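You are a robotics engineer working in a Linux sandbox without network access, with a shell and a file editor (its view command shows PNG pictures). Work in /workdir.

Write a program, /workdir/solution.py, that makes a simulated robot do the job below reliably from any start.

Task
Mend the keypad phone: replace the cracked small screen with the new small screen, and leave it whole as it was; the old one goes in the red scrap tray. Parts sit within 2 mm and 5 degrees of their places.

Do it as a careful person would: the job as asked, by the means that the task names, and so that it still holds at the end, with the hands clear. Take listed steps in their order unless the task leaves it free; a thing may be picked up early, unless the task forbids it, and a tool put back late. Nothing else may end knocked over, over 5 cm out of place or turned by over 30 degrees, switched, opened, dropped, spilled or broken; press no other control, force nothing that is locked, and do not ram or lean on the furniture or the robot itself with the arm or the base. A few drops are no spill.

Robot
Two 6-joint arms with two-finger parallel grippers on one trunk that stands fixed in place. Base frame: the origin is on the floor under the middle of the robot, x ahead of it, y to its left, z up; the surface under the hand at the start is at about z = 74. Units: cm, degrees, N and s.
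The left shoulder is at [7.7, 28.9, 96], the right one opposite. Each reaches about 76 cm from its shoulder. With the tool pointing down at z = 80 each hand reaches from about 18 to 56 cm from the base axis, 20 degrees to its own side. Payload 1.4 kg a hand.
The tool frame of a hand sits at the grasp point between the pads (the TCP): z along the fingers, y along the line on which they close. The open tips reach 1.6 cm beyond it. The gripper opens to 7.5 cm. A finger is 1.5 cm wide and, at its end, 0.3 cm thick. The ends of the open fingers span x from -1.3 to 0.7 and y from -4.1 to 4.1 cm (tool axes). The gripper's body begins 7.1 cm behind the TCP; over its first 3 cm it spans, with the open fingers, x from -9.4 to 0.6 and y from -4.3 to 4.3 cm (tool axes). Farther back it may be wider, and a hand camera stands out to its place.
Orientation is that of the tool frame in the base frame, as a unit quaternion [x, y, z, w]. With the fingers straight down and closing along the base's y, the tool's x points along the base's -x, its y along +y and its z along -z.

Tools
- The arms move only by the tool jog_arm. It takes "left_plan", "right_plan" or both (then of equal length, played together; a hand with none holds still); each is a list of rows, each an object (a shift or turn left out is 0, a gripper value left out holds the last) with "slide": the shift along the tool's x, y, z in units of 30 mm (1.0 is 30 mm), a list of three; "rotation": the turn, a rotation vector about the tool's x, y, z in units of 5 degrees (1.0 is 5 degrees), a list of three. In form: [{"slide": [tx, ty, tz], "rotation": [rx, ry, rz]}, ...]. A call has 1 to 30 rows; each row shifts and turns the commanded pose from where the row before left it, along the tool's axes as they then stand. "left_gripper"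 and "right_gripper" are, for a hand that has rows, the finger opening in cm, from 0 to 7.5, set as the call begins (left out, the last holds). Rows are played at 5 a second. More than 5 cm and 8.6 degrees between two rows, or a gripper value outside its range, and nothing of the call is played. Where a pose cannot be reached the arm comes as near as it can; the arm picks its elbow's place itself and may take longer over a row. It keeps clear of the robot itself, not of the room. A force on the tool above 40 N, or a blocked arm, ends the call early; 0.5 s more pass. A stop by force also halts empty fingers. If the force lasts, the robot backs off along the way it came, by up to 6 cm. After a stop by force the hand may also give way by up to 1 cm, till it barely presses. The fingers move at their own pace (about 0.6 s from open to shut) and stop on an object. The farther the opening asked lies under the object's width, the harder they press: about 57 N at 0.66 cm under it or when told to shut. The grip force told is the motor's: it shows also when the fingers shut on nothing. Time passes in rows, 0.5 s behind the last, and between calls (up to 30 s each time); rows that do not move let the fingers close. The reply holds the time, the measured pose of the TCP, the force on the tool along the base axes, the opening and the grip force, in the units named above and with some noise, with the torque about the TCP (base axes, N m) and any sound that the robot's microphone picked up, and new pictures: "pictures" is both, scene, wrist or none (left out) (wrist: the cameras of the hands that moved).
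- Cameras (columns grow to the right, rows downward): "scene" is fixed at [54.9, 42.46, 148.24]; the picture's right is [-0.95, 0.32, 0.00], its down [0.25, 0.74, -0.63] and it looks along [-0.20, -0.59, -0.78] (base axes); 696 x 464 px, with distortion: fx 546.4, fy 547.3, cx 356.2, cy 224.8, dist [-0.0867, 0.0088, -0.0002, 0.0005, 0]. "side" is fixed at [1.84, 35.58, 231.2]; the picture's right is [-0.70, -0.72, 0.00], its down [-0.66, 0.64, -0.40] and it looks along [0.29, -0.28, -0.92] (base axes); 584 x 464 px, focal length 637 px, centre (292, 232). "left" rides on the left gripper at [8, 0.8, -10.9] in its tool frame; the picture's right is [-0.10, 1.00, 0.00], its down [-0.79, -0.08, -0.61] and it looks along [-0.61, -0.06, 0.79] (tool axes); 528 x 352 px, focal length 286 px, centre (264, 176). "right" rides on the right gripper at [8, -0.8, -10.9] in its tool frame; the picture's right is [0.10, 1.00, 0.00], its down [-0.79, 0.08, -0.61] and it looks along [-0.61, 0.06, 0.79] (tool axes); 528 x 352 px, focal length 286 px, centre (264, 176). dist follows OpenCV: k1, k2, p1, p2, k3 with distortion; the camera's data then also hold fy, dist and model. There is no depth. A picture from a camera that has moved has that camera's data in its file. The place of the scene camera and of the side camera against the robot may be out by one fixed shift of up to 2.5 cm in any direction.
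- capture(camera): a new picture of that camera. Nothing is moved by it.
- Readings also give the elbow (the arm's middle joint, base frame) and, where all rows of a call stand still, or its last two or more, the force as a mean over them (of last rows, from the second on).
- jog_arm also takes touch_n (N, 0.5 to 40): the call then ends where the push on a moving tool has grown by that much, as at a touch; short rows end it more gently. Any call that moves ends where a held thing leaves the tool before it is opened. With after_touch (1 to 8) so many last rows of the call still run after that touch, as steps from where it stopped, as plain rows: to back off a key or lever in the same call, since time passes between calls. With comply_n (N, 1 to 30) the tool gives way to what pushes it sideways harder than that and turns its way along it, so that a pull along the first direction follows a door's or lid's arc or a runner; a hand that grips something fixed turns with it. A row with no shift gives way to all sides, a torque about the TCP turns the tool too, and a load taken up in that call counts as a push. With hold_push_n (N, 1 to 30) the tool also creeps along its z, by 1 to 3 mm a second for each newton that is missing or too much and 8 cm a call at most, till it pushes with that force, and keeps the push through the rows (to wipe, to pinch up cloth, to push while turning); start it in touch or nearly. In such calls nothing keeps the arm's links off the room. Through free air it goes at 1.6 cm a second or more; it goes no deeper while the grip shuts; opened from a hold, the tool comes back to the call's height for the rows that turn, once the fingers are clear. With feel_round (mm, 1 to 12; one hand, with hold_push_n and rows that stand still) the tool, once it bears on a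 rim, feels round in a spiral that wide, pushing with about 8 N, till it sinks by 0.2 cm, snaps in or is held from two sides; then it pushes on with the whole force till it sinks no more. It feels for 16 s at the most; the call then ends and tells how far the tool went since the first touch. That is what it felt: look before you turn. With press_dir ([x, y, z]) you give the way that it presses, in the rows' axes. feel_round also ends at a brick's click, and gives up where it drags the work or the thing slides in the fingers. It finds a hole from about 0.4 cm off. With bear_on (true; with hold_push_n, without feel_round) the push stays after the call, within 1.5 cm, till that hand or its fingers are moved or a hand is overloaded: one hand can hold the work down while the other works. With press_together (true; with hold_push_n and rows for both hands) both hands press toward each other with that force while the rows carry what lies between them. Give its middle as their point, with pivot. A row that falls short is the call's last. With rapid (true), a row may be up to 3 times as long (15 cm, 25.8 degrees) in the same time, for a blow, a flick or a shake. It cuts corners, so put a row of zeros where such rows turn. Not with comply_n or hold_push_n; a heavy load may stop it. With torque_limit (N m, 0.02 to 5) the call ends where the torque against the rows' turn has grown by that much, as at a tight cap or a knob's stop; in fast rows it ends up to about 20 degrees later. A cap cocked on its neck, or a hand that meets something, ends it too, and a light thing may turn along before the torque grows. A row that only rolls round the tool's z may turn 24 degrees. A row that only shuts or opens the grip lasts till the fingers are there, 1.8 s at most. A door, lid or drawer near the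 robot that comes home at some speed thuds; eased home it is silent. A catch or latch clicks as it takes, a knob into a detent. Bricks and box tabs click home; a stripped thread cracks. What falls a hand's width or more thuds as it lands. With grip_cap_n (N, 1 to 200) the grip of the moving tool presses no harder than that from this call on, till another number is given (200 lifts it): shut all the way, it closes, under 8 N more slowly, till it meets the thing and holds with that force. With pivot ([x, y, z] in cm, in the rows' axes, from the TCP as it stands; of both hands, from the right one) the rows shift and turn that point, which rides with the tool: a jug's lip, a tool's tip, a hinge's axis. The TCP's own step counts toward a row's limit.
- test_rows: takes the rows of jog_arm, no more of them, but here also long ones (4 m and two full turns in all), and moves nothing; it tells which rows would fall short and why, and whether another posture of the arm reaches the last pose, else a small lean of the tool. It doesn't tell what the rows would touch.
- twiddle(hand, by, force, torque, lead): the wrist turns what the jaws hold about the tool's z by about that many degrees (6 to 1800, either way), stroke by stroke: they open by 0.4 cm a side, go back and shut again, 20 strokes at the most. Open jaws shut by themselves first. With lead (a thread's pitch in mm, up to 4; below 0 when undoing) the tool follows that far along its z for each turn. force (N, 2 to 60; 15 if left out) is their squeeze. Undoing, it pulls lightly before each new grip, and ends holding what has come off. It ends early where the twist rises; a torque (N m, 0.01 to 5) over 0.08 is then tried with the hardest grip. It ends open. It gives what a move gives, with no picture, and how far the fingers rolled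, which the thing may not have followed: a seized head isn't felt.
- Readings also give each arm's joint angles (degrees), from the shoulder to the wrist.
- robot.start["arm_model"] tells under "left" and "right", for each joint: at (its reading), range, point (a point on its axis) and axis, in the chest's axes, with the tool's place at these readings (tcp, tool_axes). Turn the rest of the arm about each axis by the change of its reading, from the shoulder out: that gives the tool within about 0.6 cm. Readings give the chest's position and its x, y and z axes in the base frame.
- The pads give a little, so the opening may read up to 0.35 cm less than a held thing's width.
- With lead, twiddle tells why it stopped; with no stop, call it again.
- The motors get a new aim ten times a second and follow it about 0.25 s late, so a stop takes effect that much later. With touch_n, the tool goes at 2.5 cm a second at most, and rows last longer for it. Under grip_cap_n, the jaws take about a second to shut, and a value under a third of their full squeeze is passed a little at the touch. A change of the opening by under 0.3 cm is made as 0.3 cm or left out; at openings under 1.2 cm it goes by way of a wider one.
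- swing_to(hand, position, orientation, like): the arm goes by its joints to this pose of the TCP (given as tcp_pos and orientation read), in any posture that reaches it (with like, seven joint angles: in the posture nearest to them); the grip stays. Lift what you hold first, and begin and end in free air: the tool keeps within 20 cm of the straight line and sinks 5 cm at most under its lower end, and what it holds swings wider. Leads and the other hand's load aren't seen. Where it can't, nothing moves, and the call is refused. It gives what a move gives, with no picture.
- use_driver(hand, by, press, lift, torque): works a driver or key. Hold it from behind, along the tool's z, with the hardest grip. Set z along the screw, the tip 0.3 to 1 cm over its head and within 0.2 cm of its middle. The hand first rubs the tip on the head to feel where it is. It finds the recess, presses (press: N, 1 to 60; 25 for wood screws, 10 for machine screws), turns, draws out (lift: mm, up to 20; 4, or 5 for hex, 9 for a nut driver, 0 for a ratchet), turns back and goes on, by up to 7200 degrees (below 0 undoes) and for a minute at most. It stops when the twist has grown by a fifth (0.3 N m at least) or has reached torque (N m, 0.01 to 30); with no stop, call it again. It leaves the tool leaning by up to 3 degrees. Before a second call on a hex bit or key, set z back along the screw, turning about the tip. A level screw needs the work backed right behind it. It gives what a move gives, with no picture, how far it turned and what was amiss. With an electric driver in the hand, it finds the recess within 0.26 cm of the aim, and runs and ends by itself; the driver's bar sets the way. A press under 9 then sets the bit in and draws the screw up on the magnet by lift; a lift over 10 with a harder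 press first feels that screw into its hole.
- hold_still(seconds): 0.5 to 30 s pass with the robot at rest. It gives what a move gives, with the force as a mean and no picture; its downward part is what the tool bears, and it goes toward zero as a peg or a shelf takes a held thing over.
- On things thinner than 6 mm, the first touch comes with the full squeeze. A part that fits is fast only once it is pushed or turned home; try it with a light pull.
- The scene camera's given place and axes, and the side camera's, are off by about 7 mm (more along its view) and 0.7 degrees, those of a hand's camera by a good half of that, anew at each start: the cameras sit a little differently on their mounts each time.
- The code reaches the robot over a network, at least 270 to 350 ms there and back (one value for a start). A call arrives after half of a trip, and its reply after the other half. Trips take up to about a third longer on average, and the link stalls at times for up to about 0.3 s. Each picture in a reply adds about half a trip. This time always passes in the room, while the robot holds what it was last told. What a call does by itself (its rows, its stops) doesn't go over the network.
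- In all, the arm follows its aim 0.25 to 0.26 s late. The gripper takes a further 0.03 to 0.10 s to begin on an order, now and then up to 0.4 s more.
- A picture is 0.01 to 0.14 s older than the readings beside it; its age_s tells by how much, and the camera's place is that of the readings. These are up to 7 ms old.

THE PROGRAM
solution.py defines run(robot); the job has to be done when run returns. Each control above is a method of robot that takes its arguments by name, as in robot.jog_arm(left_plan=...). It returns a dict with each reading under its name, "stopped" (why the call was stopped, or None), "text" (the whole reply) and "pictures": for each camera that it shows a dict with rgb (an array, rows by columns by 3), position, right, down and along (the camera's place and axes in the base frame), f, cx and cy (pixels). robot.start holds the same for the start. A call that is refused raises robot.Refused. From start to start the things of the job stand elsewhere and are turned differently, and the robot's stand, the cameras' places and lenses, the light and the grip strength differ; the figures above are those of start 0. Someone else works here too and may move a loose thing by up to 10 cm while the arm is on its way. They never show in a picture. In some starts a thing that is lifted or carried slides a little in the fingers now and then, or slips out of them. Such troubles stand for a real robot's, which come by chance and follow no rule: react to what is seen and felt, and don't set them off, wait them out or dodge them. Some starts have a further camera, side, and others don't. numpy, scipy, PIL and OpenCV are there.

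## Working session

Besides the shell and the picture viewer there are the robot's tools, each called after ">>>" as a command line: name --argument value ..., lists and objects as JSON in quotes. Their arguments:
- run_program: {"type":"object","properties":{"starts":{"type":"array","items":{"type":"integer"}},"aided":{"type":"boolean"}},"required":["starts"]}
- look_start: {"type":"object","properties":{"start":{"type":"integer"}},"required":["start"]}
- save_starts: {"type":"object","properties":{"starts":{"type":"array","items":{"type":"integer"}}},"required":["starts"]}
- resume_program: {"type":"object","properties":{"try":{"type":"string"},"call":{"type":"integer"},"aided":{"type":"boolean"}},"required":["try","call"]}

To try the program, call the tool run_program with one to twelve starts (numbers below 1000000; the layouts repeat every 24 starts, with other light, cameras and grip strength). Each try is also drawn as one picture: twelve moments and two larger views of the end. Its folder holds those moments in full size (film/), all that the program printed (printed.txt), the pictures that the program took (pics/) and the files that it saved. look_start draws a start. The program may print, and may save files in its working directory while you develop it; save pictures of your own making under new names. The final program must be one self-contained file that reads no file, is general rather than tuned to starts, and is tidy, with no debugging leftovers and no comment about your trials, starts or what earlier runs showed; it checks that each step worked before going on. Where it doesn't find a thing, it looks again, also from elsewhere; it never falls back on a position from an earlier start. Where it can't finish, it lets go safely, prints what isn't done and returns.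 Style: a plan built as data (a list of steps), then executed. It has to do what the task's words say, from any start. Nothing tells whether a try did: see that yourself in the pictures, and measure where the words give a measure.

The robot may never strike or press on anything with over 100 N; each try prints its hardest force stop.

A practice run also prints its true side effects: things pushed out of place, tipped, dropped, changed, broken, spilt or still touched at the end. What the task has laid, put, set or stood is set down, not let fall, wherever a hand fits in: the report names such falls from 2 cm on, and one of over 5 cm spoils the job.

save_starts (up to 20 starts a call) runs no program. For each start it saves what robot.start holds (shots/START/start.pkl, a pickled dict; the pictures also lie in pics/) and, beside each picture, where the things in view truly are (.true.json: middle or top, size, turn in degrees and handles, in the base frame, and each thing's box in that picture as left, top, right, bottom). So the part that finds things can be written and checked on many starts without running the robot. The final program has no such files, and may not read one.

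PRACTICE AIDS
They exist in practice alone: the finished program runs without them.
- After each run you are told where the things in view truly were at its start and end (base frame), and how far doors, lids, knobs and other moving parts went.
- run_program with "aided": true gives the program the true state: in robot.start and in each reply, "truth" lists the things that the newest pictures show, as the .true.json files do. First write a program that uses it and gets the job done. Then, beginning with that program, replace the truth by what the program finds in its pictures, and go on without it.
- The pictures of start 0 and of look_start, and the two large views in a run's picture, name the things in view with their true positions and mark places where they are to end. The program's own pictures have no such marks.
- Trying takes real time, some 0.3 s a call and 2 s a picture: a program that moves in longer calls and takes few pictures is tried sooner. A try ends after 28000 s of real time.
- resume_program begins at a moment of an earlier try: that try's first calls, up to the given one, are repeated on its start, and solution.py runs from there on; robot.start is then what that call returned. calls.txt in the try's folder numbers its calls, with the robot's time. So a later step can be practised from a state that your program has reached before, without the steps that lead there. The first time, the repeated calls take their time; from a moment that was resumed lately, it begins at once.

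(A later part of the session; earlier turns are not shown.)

View /workdir/pics/m0.png

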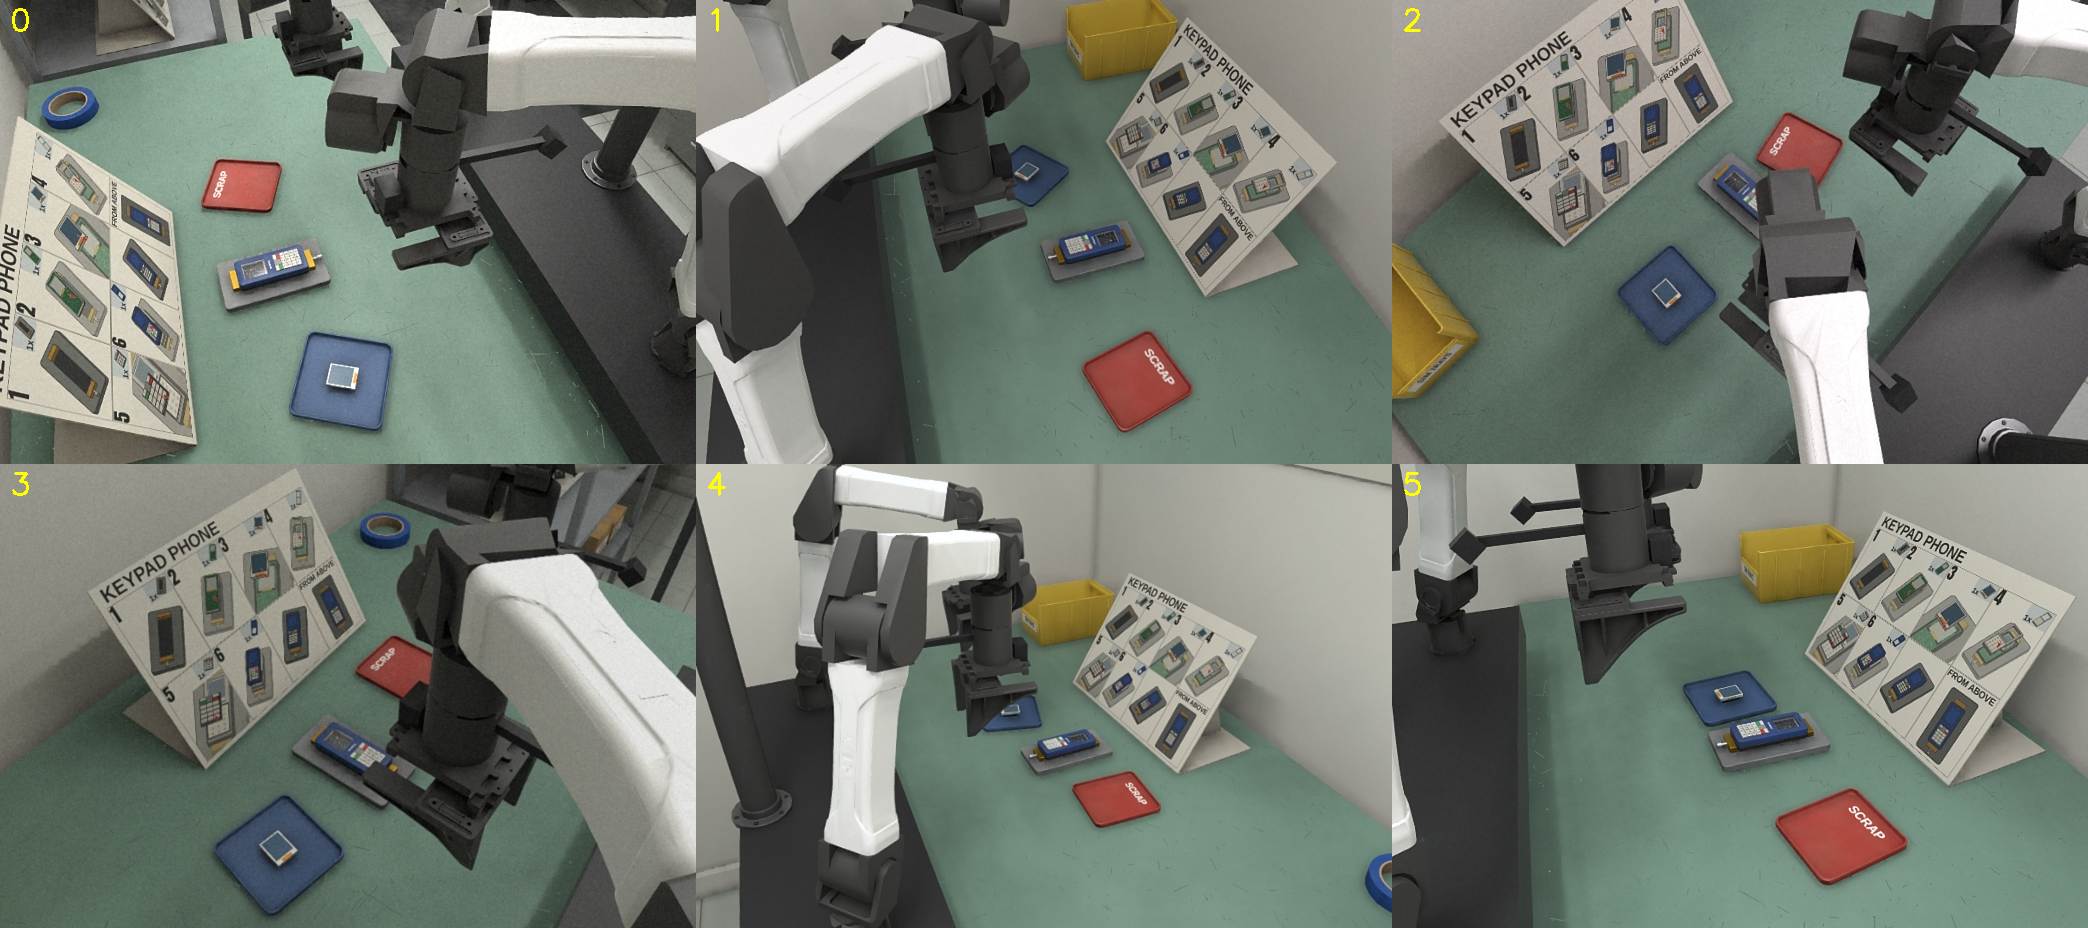

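View /workdir/pics/m1.png

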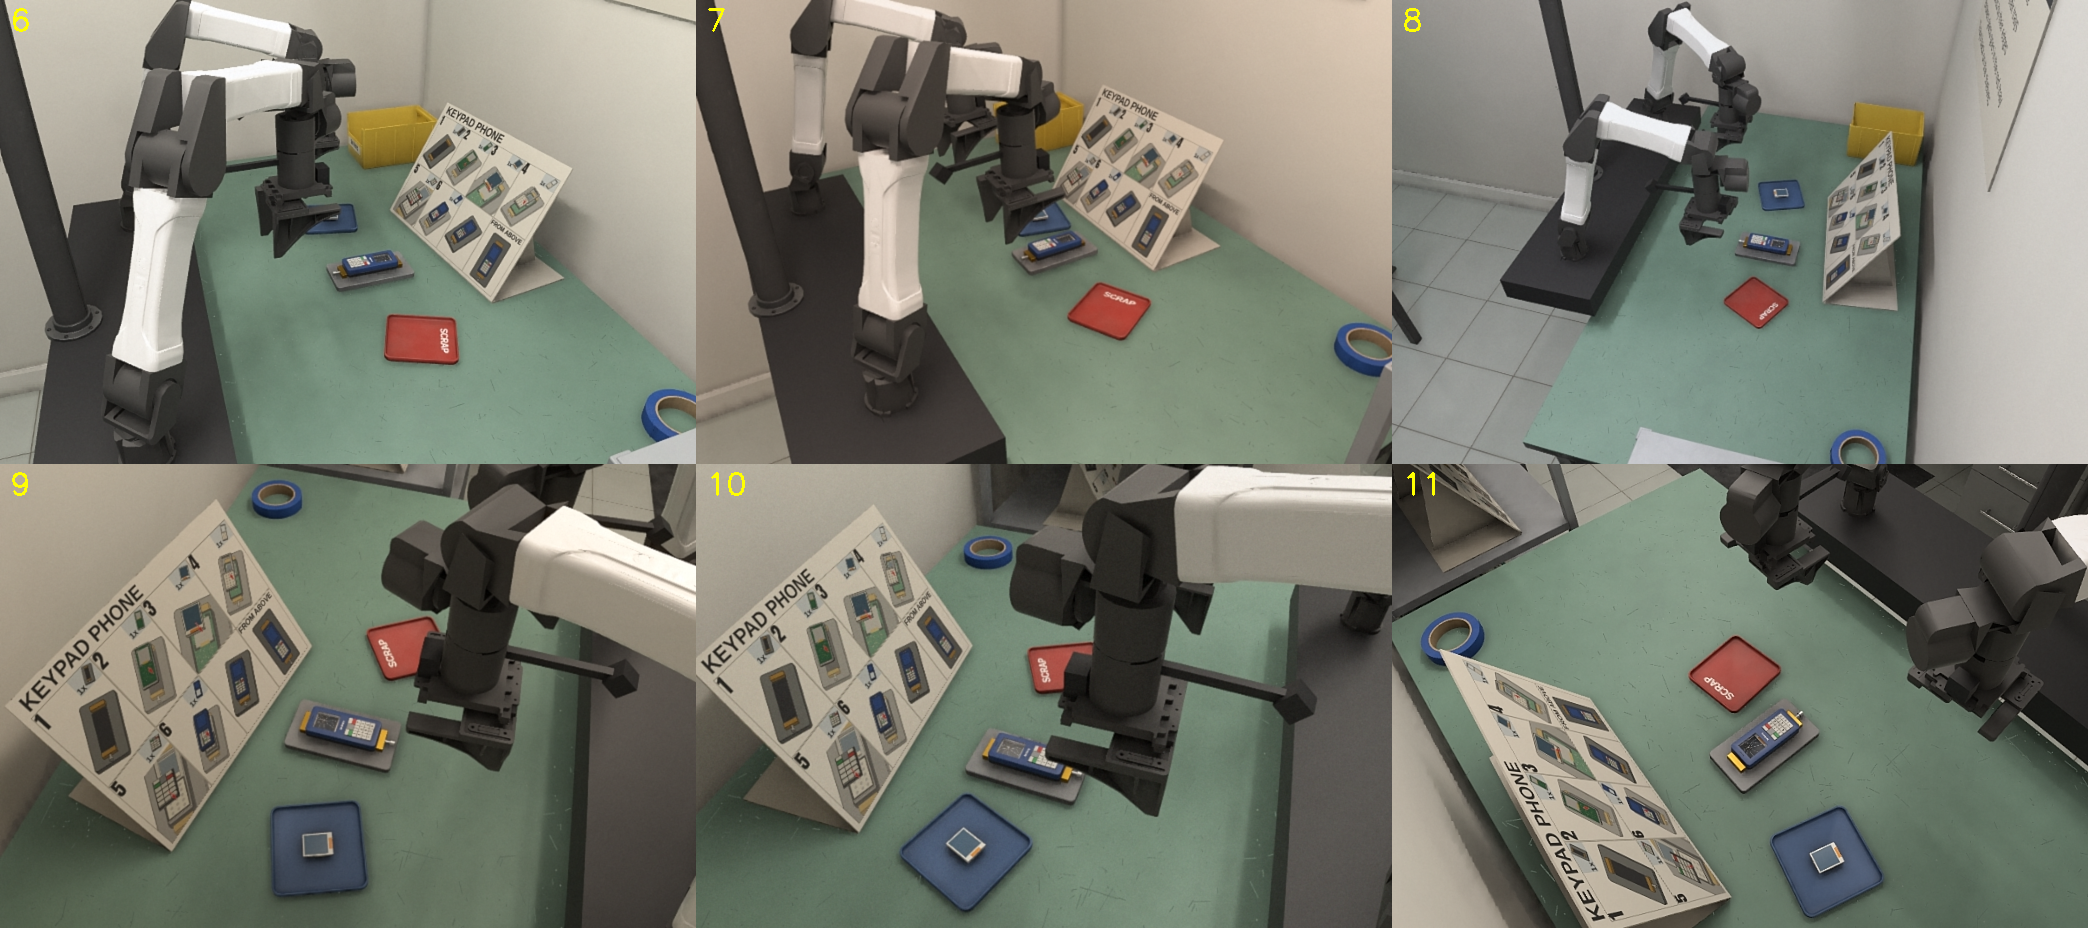

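```bash
mkdir -p /workdir/dev && cd /workdir && cat > dev/base0.py <<'E'
import pickle
import numpy as np
from scipy.spatial.transform import Rotation as Rot

DOWN = np.diag([-1.0, 1.0, -1.0])
LOG = []

def rz(d): return Rot.from_euler('z', d, degrees=True).as_matrix()
def ry(d): return Rot.from_euler('y', d, degrees=True).as_matrix()
def rx(d): return Rot.from_euler('x', d, degrees=True).as_matrix()

class Arm:
    def __init__(s, robot, side):
        s.robot, s.side = robot, side
        s.take(robot.start)
        s.cp, s.cR = s.p.copy(), s.R.copy()
    def take(s, r):
        s.r = r
        s.p = np.array(r[s.side + '_tcp_pos'])
        s.R = Rot.from_quat(r[s.side + '_orientation']).as_matrix()
        s.f = np.array(r[s.side + '_force'])
        s.w = r[s.side + '_width']
    def rows(s, p, R, step=2.5, turn=6.0, n=None):
        p = np.array(p, float)
        rv = Rot.from_matrix(s.cR.T @ R).as_rotvec()
        if n is None:
            n = max(1, int(np.ceil(np.linalg.norm(p - s.cp) / step)), int(np.ceil(np.degrees(np.linalg.norm(rv)) / turn)))
        out = []
        for i in range(n):
            Ri = s.cR @ Rot.from_rotvec(rv * i / n).as_matrix()
            out.append({'slide': list(Ri.T @ (p - s.cp) / n / 3.0), 'rotation': list(np.degrees(rv) / n / 5.0)})
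        return out
    def go(s, p=None, R=None, grip=None, pic=False, tag='', step=2.5, n=None, still=0, **kw):
        p = s.cp if p is None else np.array(p, float)
        R = s.cR if R is None else R
        a = {s.side + '_plan': s.rows(p, R, step=step, n=n) + [{'slide': [0, 0, 0]}] * still}
        if grip is not None: a[s.side + '_gripper'] = grip
        if pic: a['pictures'] = 'wrist' if pic is True else pic
        r = s.robot.jog_arm(**a, **kw)
        s.cp, s.cR = p.copy(), R.copy()
        s.take(r)
        e = np.degrees(Rot.from_matrix(s.R @ s.cR.T).as_rotvec())
        print(tag, s.side, 't', r['clock'], 'cmd', s.cp.round(2), 'err', (s.p - s.cp).round(2), e.round(1), 'F', s.f, 'w', s.w, r[s.side + '_grasp_force'], r['stopped'])
        LOG.append(dict(tag=tag, side=s.side, cp=s.cp.copy(), cR=s.cR.copy(), r=r))
        return r
def save():
    pickle.dump(LOG, open('log.pkl', 'wb'))
E
cat > dev/e1.py <<'E'
def run(robot):
    a = Arm(robot, 'right')
    l = Arm(robot, 'left')
    try:
        l.go([30, 25, 100], DOWN)
        r = a.go([45, -6, 92], DOWN, pic=True, tag='hi')
        print(r['text'])
        a.go([51, -6, 85], DOWN, pic=True, tag='mid')
        a.go([51, -6, 81], DOWN, pic=True, tag='low')
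        a.go([56, -6, 81], DOWN, pic=True, tag='low2')
        a.go(grip=0, still=3, pic=True, tag='shut')
        a.go(grip=3, still=3, pic=True, tag='3')
        a.go(grip=7.5, still=3, pic=True, tag='open')
        a.go([51, -6, 85], DOWN)
        a.go([51, -3, 81.5], rz(70) @ DOWN, pic=True, tag='side')
        a.go([51, -6, 86], DOWN)
        a.go([51, -9, 81.5], rz(-70) @ DOWN, pic=True, tag='side2')
        a.go([48, -6, 90], DOWN)
        a.go([58, 3, 92], ry(-20) @ DOWN, pic=True, tag='leaf')
        a.go([58, -10, 92], ry(-20) @ DOWN, pic=True, tag='leaf')
        a.go([62, -10, 95], ry(-20) @ DOWN, pic=True, tag='leaf')
        a.go([62, 3, 95], ry(-20) @ DOWN, pic=True, tag='leaf')
        a.go([40, -15, 95], DOWN)
        l.go([46, 14.4, 85], DOWN, pic=True)
        l.go([47, 14.4, 79], rz(-29) @ DOWN, pic=True)
        l.go([47, 16.4, 79], rz(61) @ DOWN, pic=True)
    finally:
        save()
E
cat dev/base0.py dev/e1.py > solution.py
```

```text
(no output)
```

>>> run_program --starts '[0]' --aided true

```text
start 0: the program ran to its end; ended at 51 s after 21 calls; force stops 1, the hardest at 40 N; side effects: none; picture: runs/003_start0/film.png
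truly, at the start (base frame, cm): new small screen middle [45.9, 14.4, 75.3], turned -119.0 degrees; steel carrier middle [51.0, -6.0, 76.9], turned -90.0 degrees; keypad middle [48.4, -6.0, 77.4], turned -90.0 degrees; keypad phone body middle [51.0, -6.0, 76.3], turned -90.0 degrees; blue phone cover middle [51.0, -6.0, 77.0], turned -90.0 degrees; cracked small screen middle [53.6, -6.0, 76.8], turned -90.0 degrees; red scrap tray top [51.7, -27.1, 74.4], turned -114.0 degrees; blue parts tray middle [45.9, 14.4, 74.5], turned -119.0 degrees; red scrap tray middle [51.7, -27.1, 74.5], turned -114.0 degrees; phone clamp middle [51.0, -6.0, 75.2], turned -90.0 degrees
truly, at the end (base frame, cm): new small screen middle [45.9, 14.4, 75.3], turned -119.0 degrees; steel carrier middle [51.0, -6.0, 76.9], turned -90.0 degrees; keypad middle [48.4, -6.0, 77.4], turned -90.0 degrees; keypad phone body middle [51.0, -6.0, 76.3], turned -90.0 degrees; blue phone cover middle [51.0, -6.0, 77.0], turned -90.0 degrees; cracked small screen middle [53.6, -6.0, 76.8], turned -90.0 degrees; red scrap tray top [51.7, -27.1, 74.4], turned -114.0 degrees; blue parts tray middle [45.9, 14.4, 74.5], turned -119.0 degrees; phone clamp middle [51.0, -6.0, 75.2], turned -90.0 degrees; red scrap tray middle [51.7, -27.1, 74.5], turned -114.0 degrees; keypad phone leaflet middle [75.8, -4.4, 87.3], turned -93.0 degrees
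 4 at its end (1 is at the shoulder); short by 1.2 cm and 0.0 degrees)
right joints allow a turn about the tool's z of: [90.0, -10.0]
chest position: [0.01, -0.01, 96.0]
chest axes: [[1.0, 0.0, 0.0], [0.0, 1.0, 0.0], [0.0, 0.0, 1.0]]
mid right t 6.2 cmd [51. -6. 85.] err [-2.58  0.16  4.16] [ 3.1 -5.6 -0.2] F [-2.7 -1.1 -1. ] w 7.49 0.1 None
low right t 7.6 cmd [51. -6. 81.] err [-4.64 -0.92  4.65] [ 0.5 -0.5 -0.3] F [0.9 0.4 0.4] w 7.49 0.0 None
low2 right t 9.1 cmd [56. -6. 81.] err [-4.22  0.83  4.49] [ 4.6 -9.1 -0.2] F [-1.5 -1.  -1.2] w 7.49 0.1 None
shut right t 11.5 cmd [56. -6. 81.] err [-3.83  0.98  2.56] [ 4.5 -9.2 -0.3] F [1.9 0.7 1. ] w 0.0 0.1 stopped in row 4 (right hand): the force on the tool passed its limit at 40 N (the readings are from after the stop); the commanded pose is now the measured one
3 right t 13.6 cmd [56. -6. 81.] err [-4.36  0.76  2.63] [ 3.9 -8.  -0.3] F [-1.4 -0.7  0.3] w 3.01 0.2 None
open right t 15.9 cmd [56. -6. 81.] err [-4.39  0.68  1.93] [ 3.8 -7.6 -0.3] F [-17.6  -8.   -3.7] w 7.46 0.2 None
 right t 17.5 cmd [51. -6. 85.] err [-5.22  0.51  1.44] [ 3.4 -6.8 -0.2] F [ 2.9  2.2 -0.3] w 7.46 0.0 None
side right t 20.8 cmd [51.  -3.  81.5] err [-4.34  0.69  2.17] [ 4.  -7.7 -0.7] F [ 1.   0.1 -0.3] w 7.46 0.0 None
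 right t 24.3 cmd [51. -6. 86.] err [-5.14  0.43  1.72] [ 3.7 -7.6  0. ] F [-0.7 -0.8  0.1] w 7.46 0.0 None
side2 right t 27.6 cmd [51.  -9.  81.5] err [-4.42  0.64  1.54] [ 3.9 -7.5 -0.1] F [1.4 0.5 0.2] w 7.46 0.1 None
 right t 31.1 cmd [48. -6. 90.] err [-5.5   0.11  1.31] [ 3.8 -7.9 -0.5] F [-1.2 -1.8 -0.6] w 7.46 0.0 None
leaf right t 33.1 cmd [58.  3. 92.] err [-7.79 -1.67  2.07] [ 3.4 -3.8  0.1] F [ 0.5  0.2 -0.7] w 7.46 0.1 None
leaf right t 35.4 cmd [ 58. -10.  92.] err [-7.37 -1.65  1.55] [ 3.8 -4.7 -0.4] F [3.6 1.6 0.9] w 7.46 0.1 None
leaf right t 36.9 cmd [ 62. -10.  95.] err [-7.61 -1.72  2.11] [ 4.1 -5.2 -0.2] F [-2.8 -1.5 -0.3] w 7.46 0.2 None
leaf right t 38.7 cmd [62.  3. 95.] err [ -7.39 -10.04   2.8 ] [ 4.8 -6.   0.1] F [-1.7 -1.3 -0.9] w 7.46 0.1 None
 right t 42.1 cmd [ 40. -15.  95.] err [ -7.65 -10.02  -0.63] [ 3.9 -5.2 -0.5] F [ 1.4 -0.3  0.3] w 7.46 0.0 None
 left t 45.0 cmd [46.  14.4 85. ] err [ 0.02  0.2  -0.02] [ 0.1 -0.3 -0.2] F [-2.9  1.8  0.3] w 7.49 0.0 None
 left t 47.1 cmd [47.  14.4 79. ] err [-0.26  0.2  -0.13] [ 0.2 -0.2  0.4] F [-1.1  1.5 -0.6] w 7.49 0.0 None
 left t 51.1 cmd [47.  16.4 79. ] err [-0.06  0.1  -0.04] [ 0.2 -0.1 -0.1] F [-1.8 -0.1  0.5] w 7.49 0.1 None
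```

```bash
cd /workdir && ls -R runs/003_start0 | head -60; cat runs/003_start0/printed.txt | head -40; cat runs/003_start0/calls.txt | cut -c1-200
```

```text
runs/003_start0:
calls.txt
film
film.png
log.pkl
pics
printed.txt
solution.py

runs/003_start0/film:
00_0s.png
01_6s.png
02_12s.png
03_12s.png
04_18s.png
05_24s.png
06_31s.png
07_37s.png
08_42s.png
09_42s.png
10_51s.png
11_51s.png

runs/003_start0/pics:
000_left.json
000_left.png
000_right.json
000_right.png
000_scene.json
000_scene.png
000_side.json
000_side.png
002_right.json
002_right.png
003_right.json
003_right.png
005_right.json
005_right.png
006_right.json
006_right.png
007_right.json
007_right.png
009_right.json
009_right.png
010_right.json
010_right.png
013_right.json
013_right.png
016_right.json
016_right.png
019_right.json
019_right.png
020_right.json
020_right.png
021_right.json
021_right.png
023_right.json
023_right.png
026_left.json
026_left.png
 left t 1.9 cmd [ 30.  25. 100.] err [-0.14  0.06 -0.09] [ 0.2 -0.2  0. ] F [ 0.8  0.3 -0.4] w 7.49 0.0 None
hi right t 4.7 cmd [45. -6. 92.] err [ 0.77 -0.04 -0.05] [ 2.3 -3.9  0. ] F [-3.7 -2.7 -2.1] w 7.49 0.2 None
clock: 4.7
left_tcp_pos: [29.86, 25.06, 99.9]
left_orientation: [-0.001, 1.0, 0.002, 0.002]
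left_force: [0.7, -0.2, -0.6]
left_torque: [0.04, -0.04, 0.01]
left_width: 7.49
left_grasp_force: 0.1
left_joint angles: [10.0, 3.2, 0.0, 97.0, 79.7, 90.2, 10.1]
left_elbow: [9.39, 29.39, 122.39]
right_tcp_pos: [45.77, -6.04, 91.95]
right_orientation: [0.0, 0.999, 0.02, 0.034]
right_force: [-3.7, -2.7, -2.1]
right_torque: [0.13, -0.21, -0.02]
right_width: 7.49
right_grasp_force: 0.2
right_joint angles: [28.4, 54.9, 0.0, 37.4, 83.1, 89.8, 28.5]
right_elbow: [26.69, -18.81, 111.21]
right hand out of reach, approached as far as the arm can: row 9 (row 9: joint 4 at its end (1 is at the shoulder); short by 1.2 cm and 0.0 degrees)
right joints allow a turn about the tool's z of: [90.0, -10.0]
chest position: [0.01, -0.01, 96.0]
chest axes: [[1.0, 0.0, 0.0], [0.0, 1.0, 0.0], [0.0, 0.0, 1.0]]
mid right t 6.2 cmd [51. -6. 85.] err [-2.58  0.16  4.16] [ 3.1 -5.6 -0.2] F [-2.7 -1.1 -1. ] w 7.49 0.1 None
low right t 7.6 cmd [51. -6. 81.] err [-4.64 -0.92  4.65] [ 0.5 -0.5 -0.3] F [0.9 0.4 0.4] w 7.49 0.0 None
low2 right t 9.1 cmd [56. -6. 81.] err [-4.22  0.83  4.49] [ 4.6 -9.1 -0.2] F [-1.5 -1.  -1.2] w 7.49 0.1 None
shut right t 11.5 cmd [56. -6. 81.] err [-3.83  0.98  2.56] [ 4.5 -9.2 -0.3] F [1.9 0.7 1. ] w 0.0 0.1 stopped in row 4 (right hand): the force on the tool passed its limit at 40 N (the readings are from after the stop); the commanded pose is now the measured one
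3 right t 13.6 cmd [56. -6. 81.] err [-4.36  0.76  2.63] [ 3.9 -8.  -0.3] F [-1.4 -0.7  0.3] w 3.01 0.2 None
open right t 15.9 cmd [56. -6. 81.] err [-4.39  0.68  1.93] [ 3.8 -7.6 -0.3] F [-17.6  -8.   -3.7] w 7.46 0.2 None
 right t 17.5 cmd [51. -6. 85.] err [-5.22  0.51  1.44] [ 3.4 -6.8 -0.2] F [ 2.9  2.2 -0.3] w 7.46 0.0 None
side right t 20.8 cmd [51.  -3.  81.5] err [-4.34  0.69  2.17] [ 4.  -7.7 -0.7] F [ 1.   0.1 -0.3] w 7.46 0.0 None
 right t 24.3 cmd [51. -6. 86.] err [-5.14  0.43  1.72] [ 3.7 -7.6  0. ] F [-0.7 -0.8  0.1] w 7.46 0.0 None
side2 right t 27.6 cmd [51.  -9.  81.5] err [-4.42  0.64  1.54] [ 3.9 -7.5 -0.1] F [1.4 0.5 0.2] w 7.46 0.1 None
 right t 31.1 cmd [48. -6. 90.] err [-5.5   0.11  1.31] [ 3.8 -7.9 -0.5] F [-1.2 -1.8 -0.6] w 7.46 0.0 None
leaf right t 33.1 cmd [58.  3. 92.] err [-7.79 -1.67  2.07] [ 3.4 -3.8  0.1] F [ 0.5  0.2 -0.7] w 7.46 0.1 None
leaf right t 35.4 cmd [ 58. -10.  92.] err [-7.37 -1.65  1.55] [ 3.8 -4.7 -0.4] F [3.6 1.6 0.9] w 7.46 0.1 None
leaf right t 36.9 cmd [ 62. -10.  95.] err [-7.61 -1.72  2.11] [ 4.1 -5.2 -0.2] F [-2.8 -1.5 -0.3] w 7.46 0.2 None
leaf right t 38.7 cmd [62.  3. 95.] err [ -7.39 -10.04   2.8 ] [ 4.8 -6.   0.1] F [-1.7 -1.3 -0.9] w 7.46 0.1 None
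 right t 42.1 cmd [ 40. -15.  95.] err [ -7.65 -10.02  -0.63] [ 3.9 -5.2 -0.5] F [ 1.4 -0.3  0.3] w 7.46 0.0 None
 left t 45.0 cmd [46.  14.4 85. ] err [ 0.02  0.2  -0.02] [ 0.1 -0.3 -0.2] F [-2.9  1.8  0.3] w 7.49 0.0 None
1 1.9 s jog_arm
2 4.7 s jog_arm
3 6.2 s jog_arm
4 7.6 s jog_arm
5 9.1 s jog_arm
6 11.5 s jog_arm
7 13.6 s jog_arm
8 15.9 s jog_arm
9 17.5 s jog_arm
10 20.8 s jog_arm
11 24.3 s jog_arm
12 27.6 s jog_arm
13 31.1 s jog_arm
14 33.1 s jog_arm
15 35.4 s jog_arm
16 36.9 s jog_arm
17 38.7 s jog_arm
18 42.1 s jog_arm
19 45.0 s jog_arm
20 47.1 s jog_arm
21 51.1 s jog_arm
```

View /workdir/runs/003_start0/film.png

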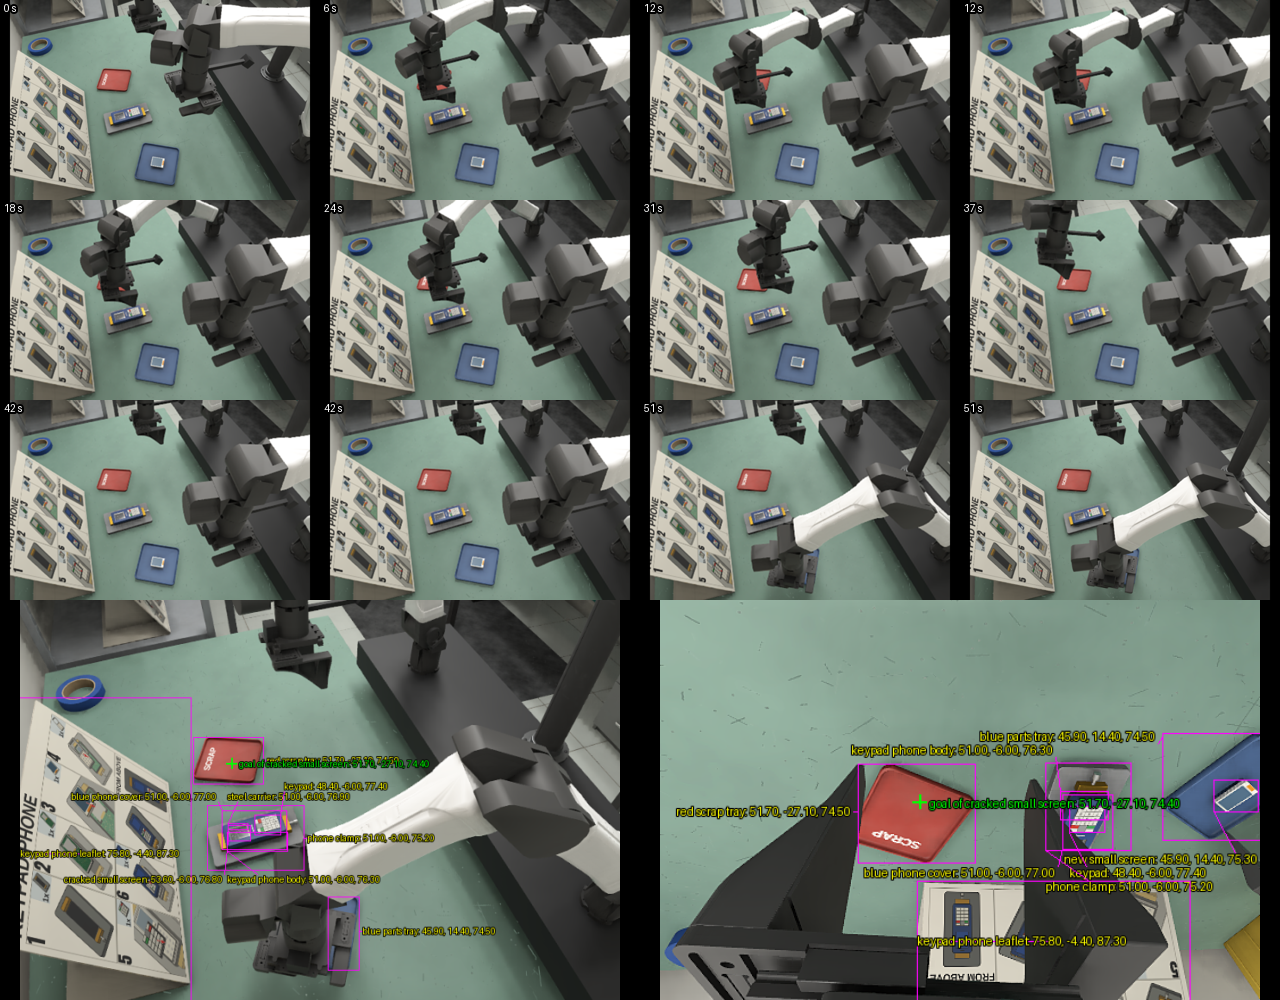

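```bash
cd /workdir && cat > dev/mont.py <<'E'
import sys,pickle,cv2,numpy as np
def mont(ims,cols,out,scale=1,labels=None):
    o=[]
    for i,im in enumerate(ims):
        im=np.ascontiguousarray(im[:,:,::-1])
        if scale!=1: im=cv2.resize(im,None,fx=scale,fy=scale,interpolation=cv2.INTER_CUBIC)
        if labels: cv2.putText(im,str(labels[i]),(4,16),0,0.55,(0,255,255),1)
        o.append(im)
    H=max(i.shape[0] for i in o);W=max(i.shape[1] for i in o)
    o=[cv2.copyMakeBorder(i,0,H-i.shape[0],0,W-i.shape[1],cv2.BORDER_CONSTANT) for i in o]
    while len(o)%cols:o.append(np.zeros_like(o[0]))
    cv2.imwrite(out,np.vstack([np.hstack(o[r:r+cols]) for r in range(0,len(o),cols)]))
E
python3 -c "
import sys;sys.path.insert(0,'dev')
from mont import *
L=pickle.load(open('runs/003_start0/log.pkl','rb'))
P=[(i,l) for i,l in enumerate(L) if l['r']['pictures']]
mont([l['r']['pictures'][l['side']]['rgb'] for i,l in P],4,'pics/a.png',1,[str(i)+l['tag'] for i,l in P])
print(L[5]['r']['text']); print(L[-1]['r']['truth'][0], L[-1]['r'].keys())
"
```

```text
clock: 11.5
left_tcp_pos: [29.86, 25.07, 99.9]
left_orientation: [-0.001, 1.0, 0.002, 0.002]
left_force: [1.2, 0.2, -0.5]
left_mean force: [0.72, -0.1, -0.09]
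left_torque: [-0.01, 0.0, 0.01]
left_width: 7.49
left_grasp_force: 0.1
left_joint angles: [10.0, 3.2, 0.0, 97.0, 79.7, 90.2, 10.1]
left_elbow: [9.39, 29.39, 122.39]
right_tcp_pos: [52.17, -5.02, 83.56]
right_orientation: [0.003, 0.996, 0.039, 0.08]
right_force: [1.9, 0.7, 1.0]
right_mean force: [-10.36, -5.15, -4.29]
right_torque: [-0.01, -0.07, 0.03]
right_width: 0.0
right_grasp_force: 0.1
right_joint angles: [26.3, 72.0, 0.0, 23.2, 74.6, 90.0, 26.6]
right_elbow: [30.3, -18.01, 104.2]
right joints allow a turn about the tool's z of: [90.0, -10.0]
chest position: [0.01, -0.01, 96.0]
chest axes: [[1.0, 0.0, 0.0], [0.0, 1.0, 0.0], [0.0, 0.0, 1.0]]
stops so far: 1, the hardest at 40 N
stopped in row 4 (right hand): the force on the tool passed its limit at 40 N (the readings are from after the stop); the commanded pose is now the measured one
{'name': 'new small screen', 'centre': [45.9, 14.4, 75.3], 'size': [3.2, 4.1, 0.5], 'yaw': -119.0, 'tilt': 0, 'foot_top_z': [75.1, 75.6]} dict_keys(['stopped', 'text', 'clock', 'left_tcp_pos', 'left_orientation', 'left_force', 'left_torque', 'left_width', 'left_grasp_force', 'left_joint angles', 'left_elbow', 'right_tcp_pos', 'right_orientation', 'right_force', 'right_torque', 'right_width', 'right_grasp_force', 'right_joint angles', 'right_elbow', "left joints allow a turn about the tool's z of", 'chest position', 'chest axes', 'stops so far', 'truth', 'pictures'])
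```

View /workdir/pics/a.png

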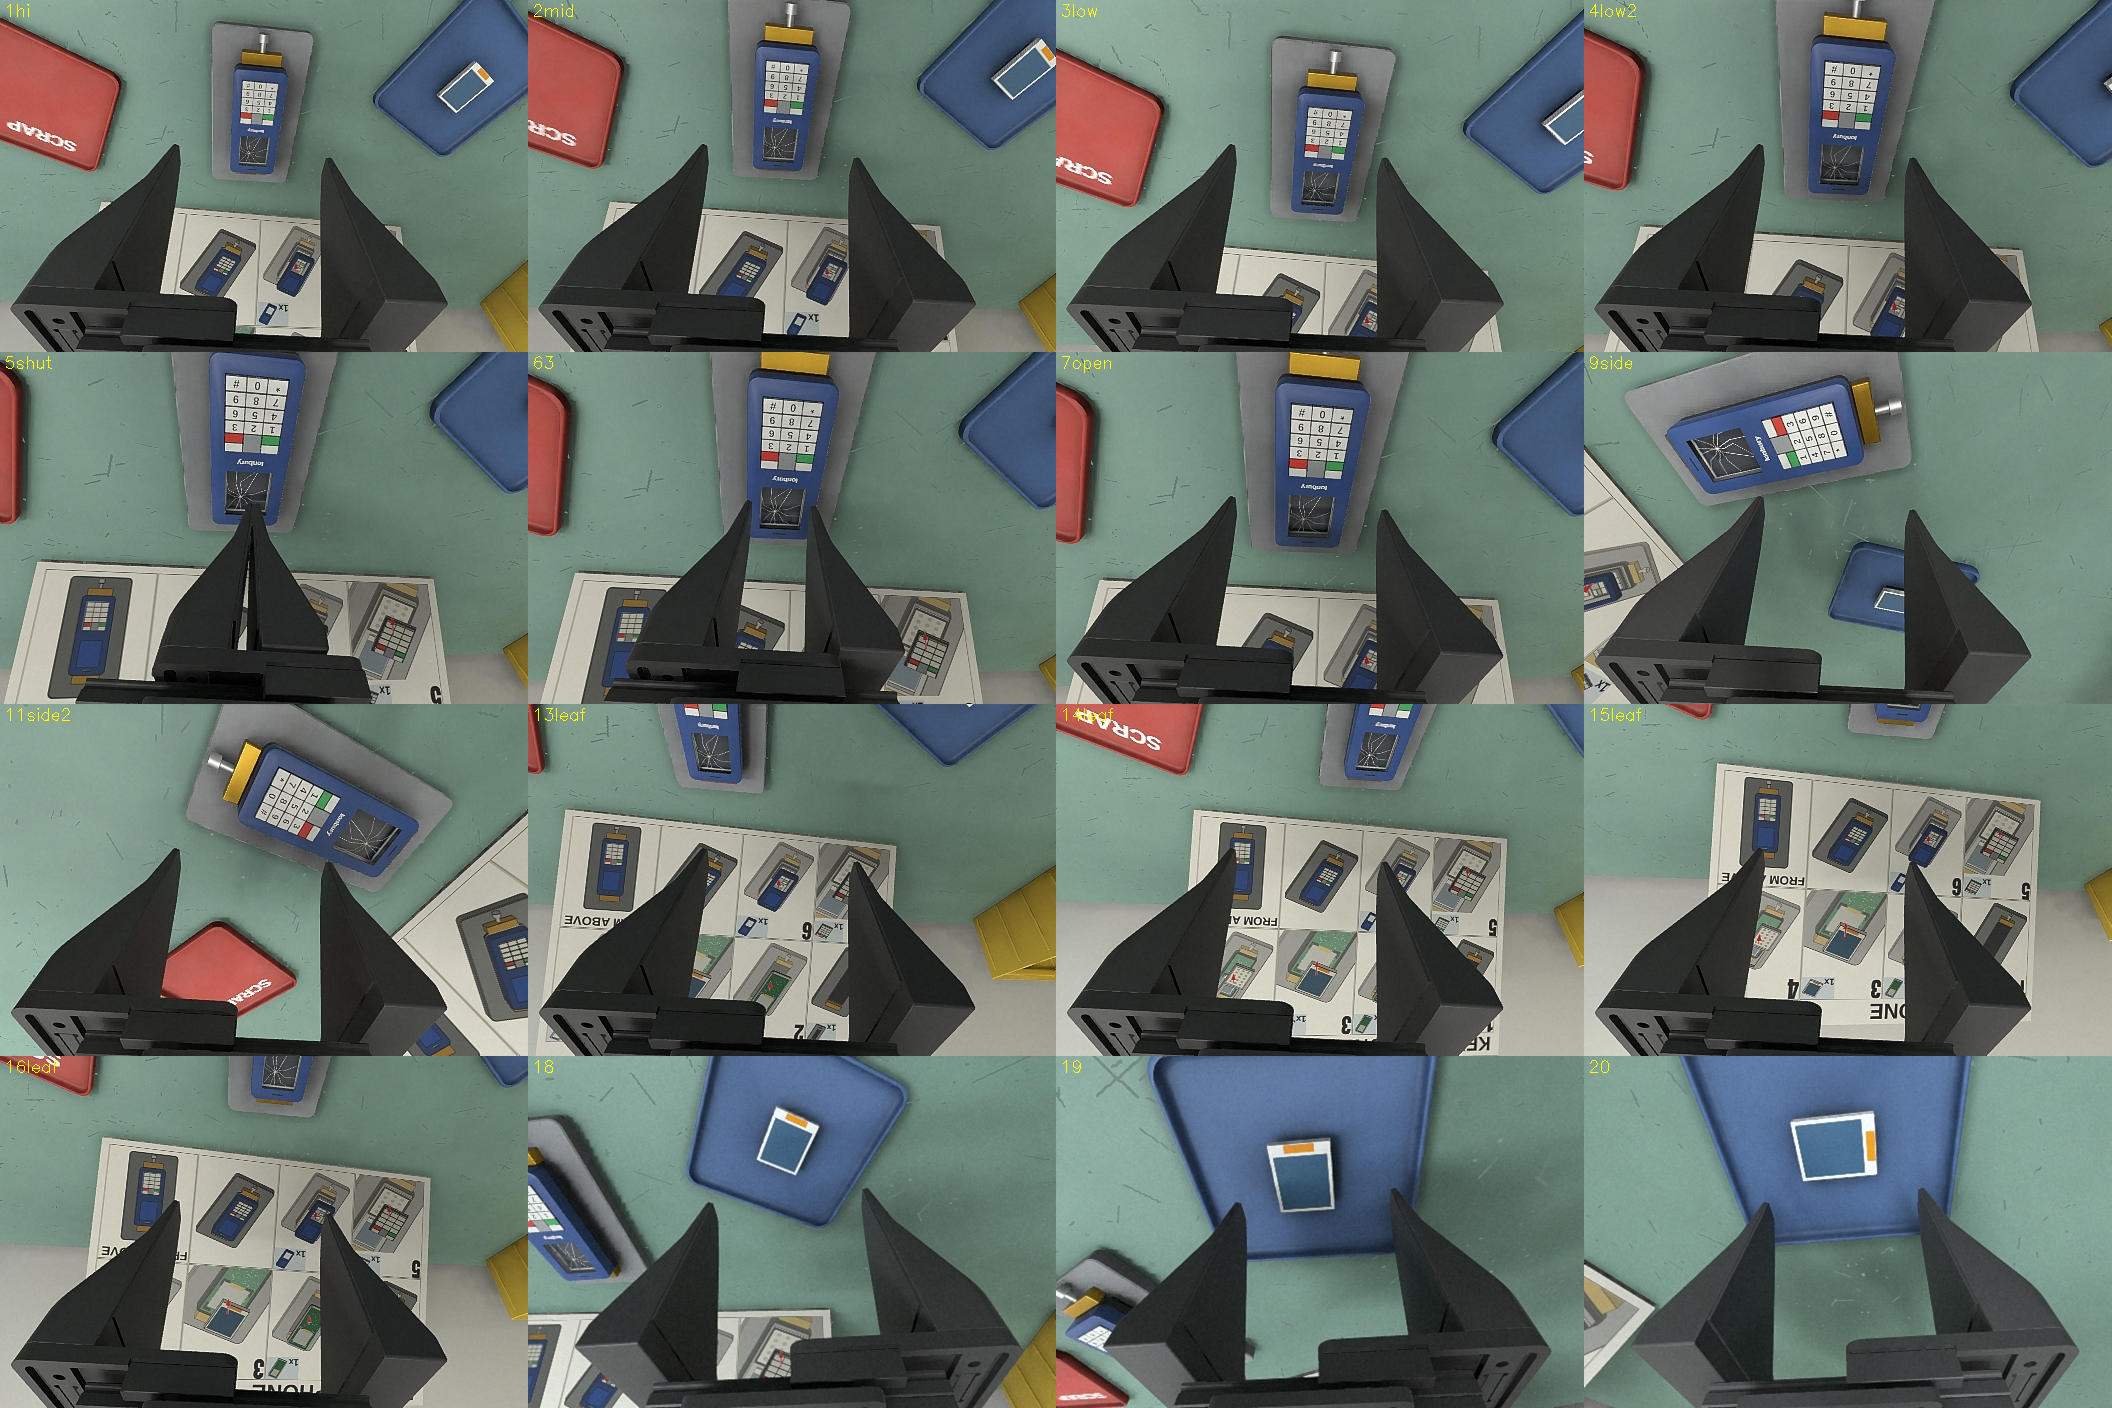

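```bash
cd /workdir && python3 -c "
import sys;sys.path.insert(0,'dev')
from mont import *
L=pickle.load(open('runs/003_start0/log.pkl','rb'))
g=lambda i:L[i]['r']['pictures'][L[i]['side']]['rgb']
s=pickle.load(open('shots/10/start.pkl','rb'))['pictures']['scene']['rgb']
s2=pickle.load(open('shots/5/start.pkl','rb'))['pictures']['scene']['rgb']
mont([g(15)[60:330,150:480][::-1,::-1],g(16)[60:330,100:430][::-1,::-1],g(9)[0:170,30:340],g(7)[0:210,170:340],s2[200:330,290:450],s[60:370,0:290]],3,'pics/a.png',2.2)
"
```

```text
(no output)
```

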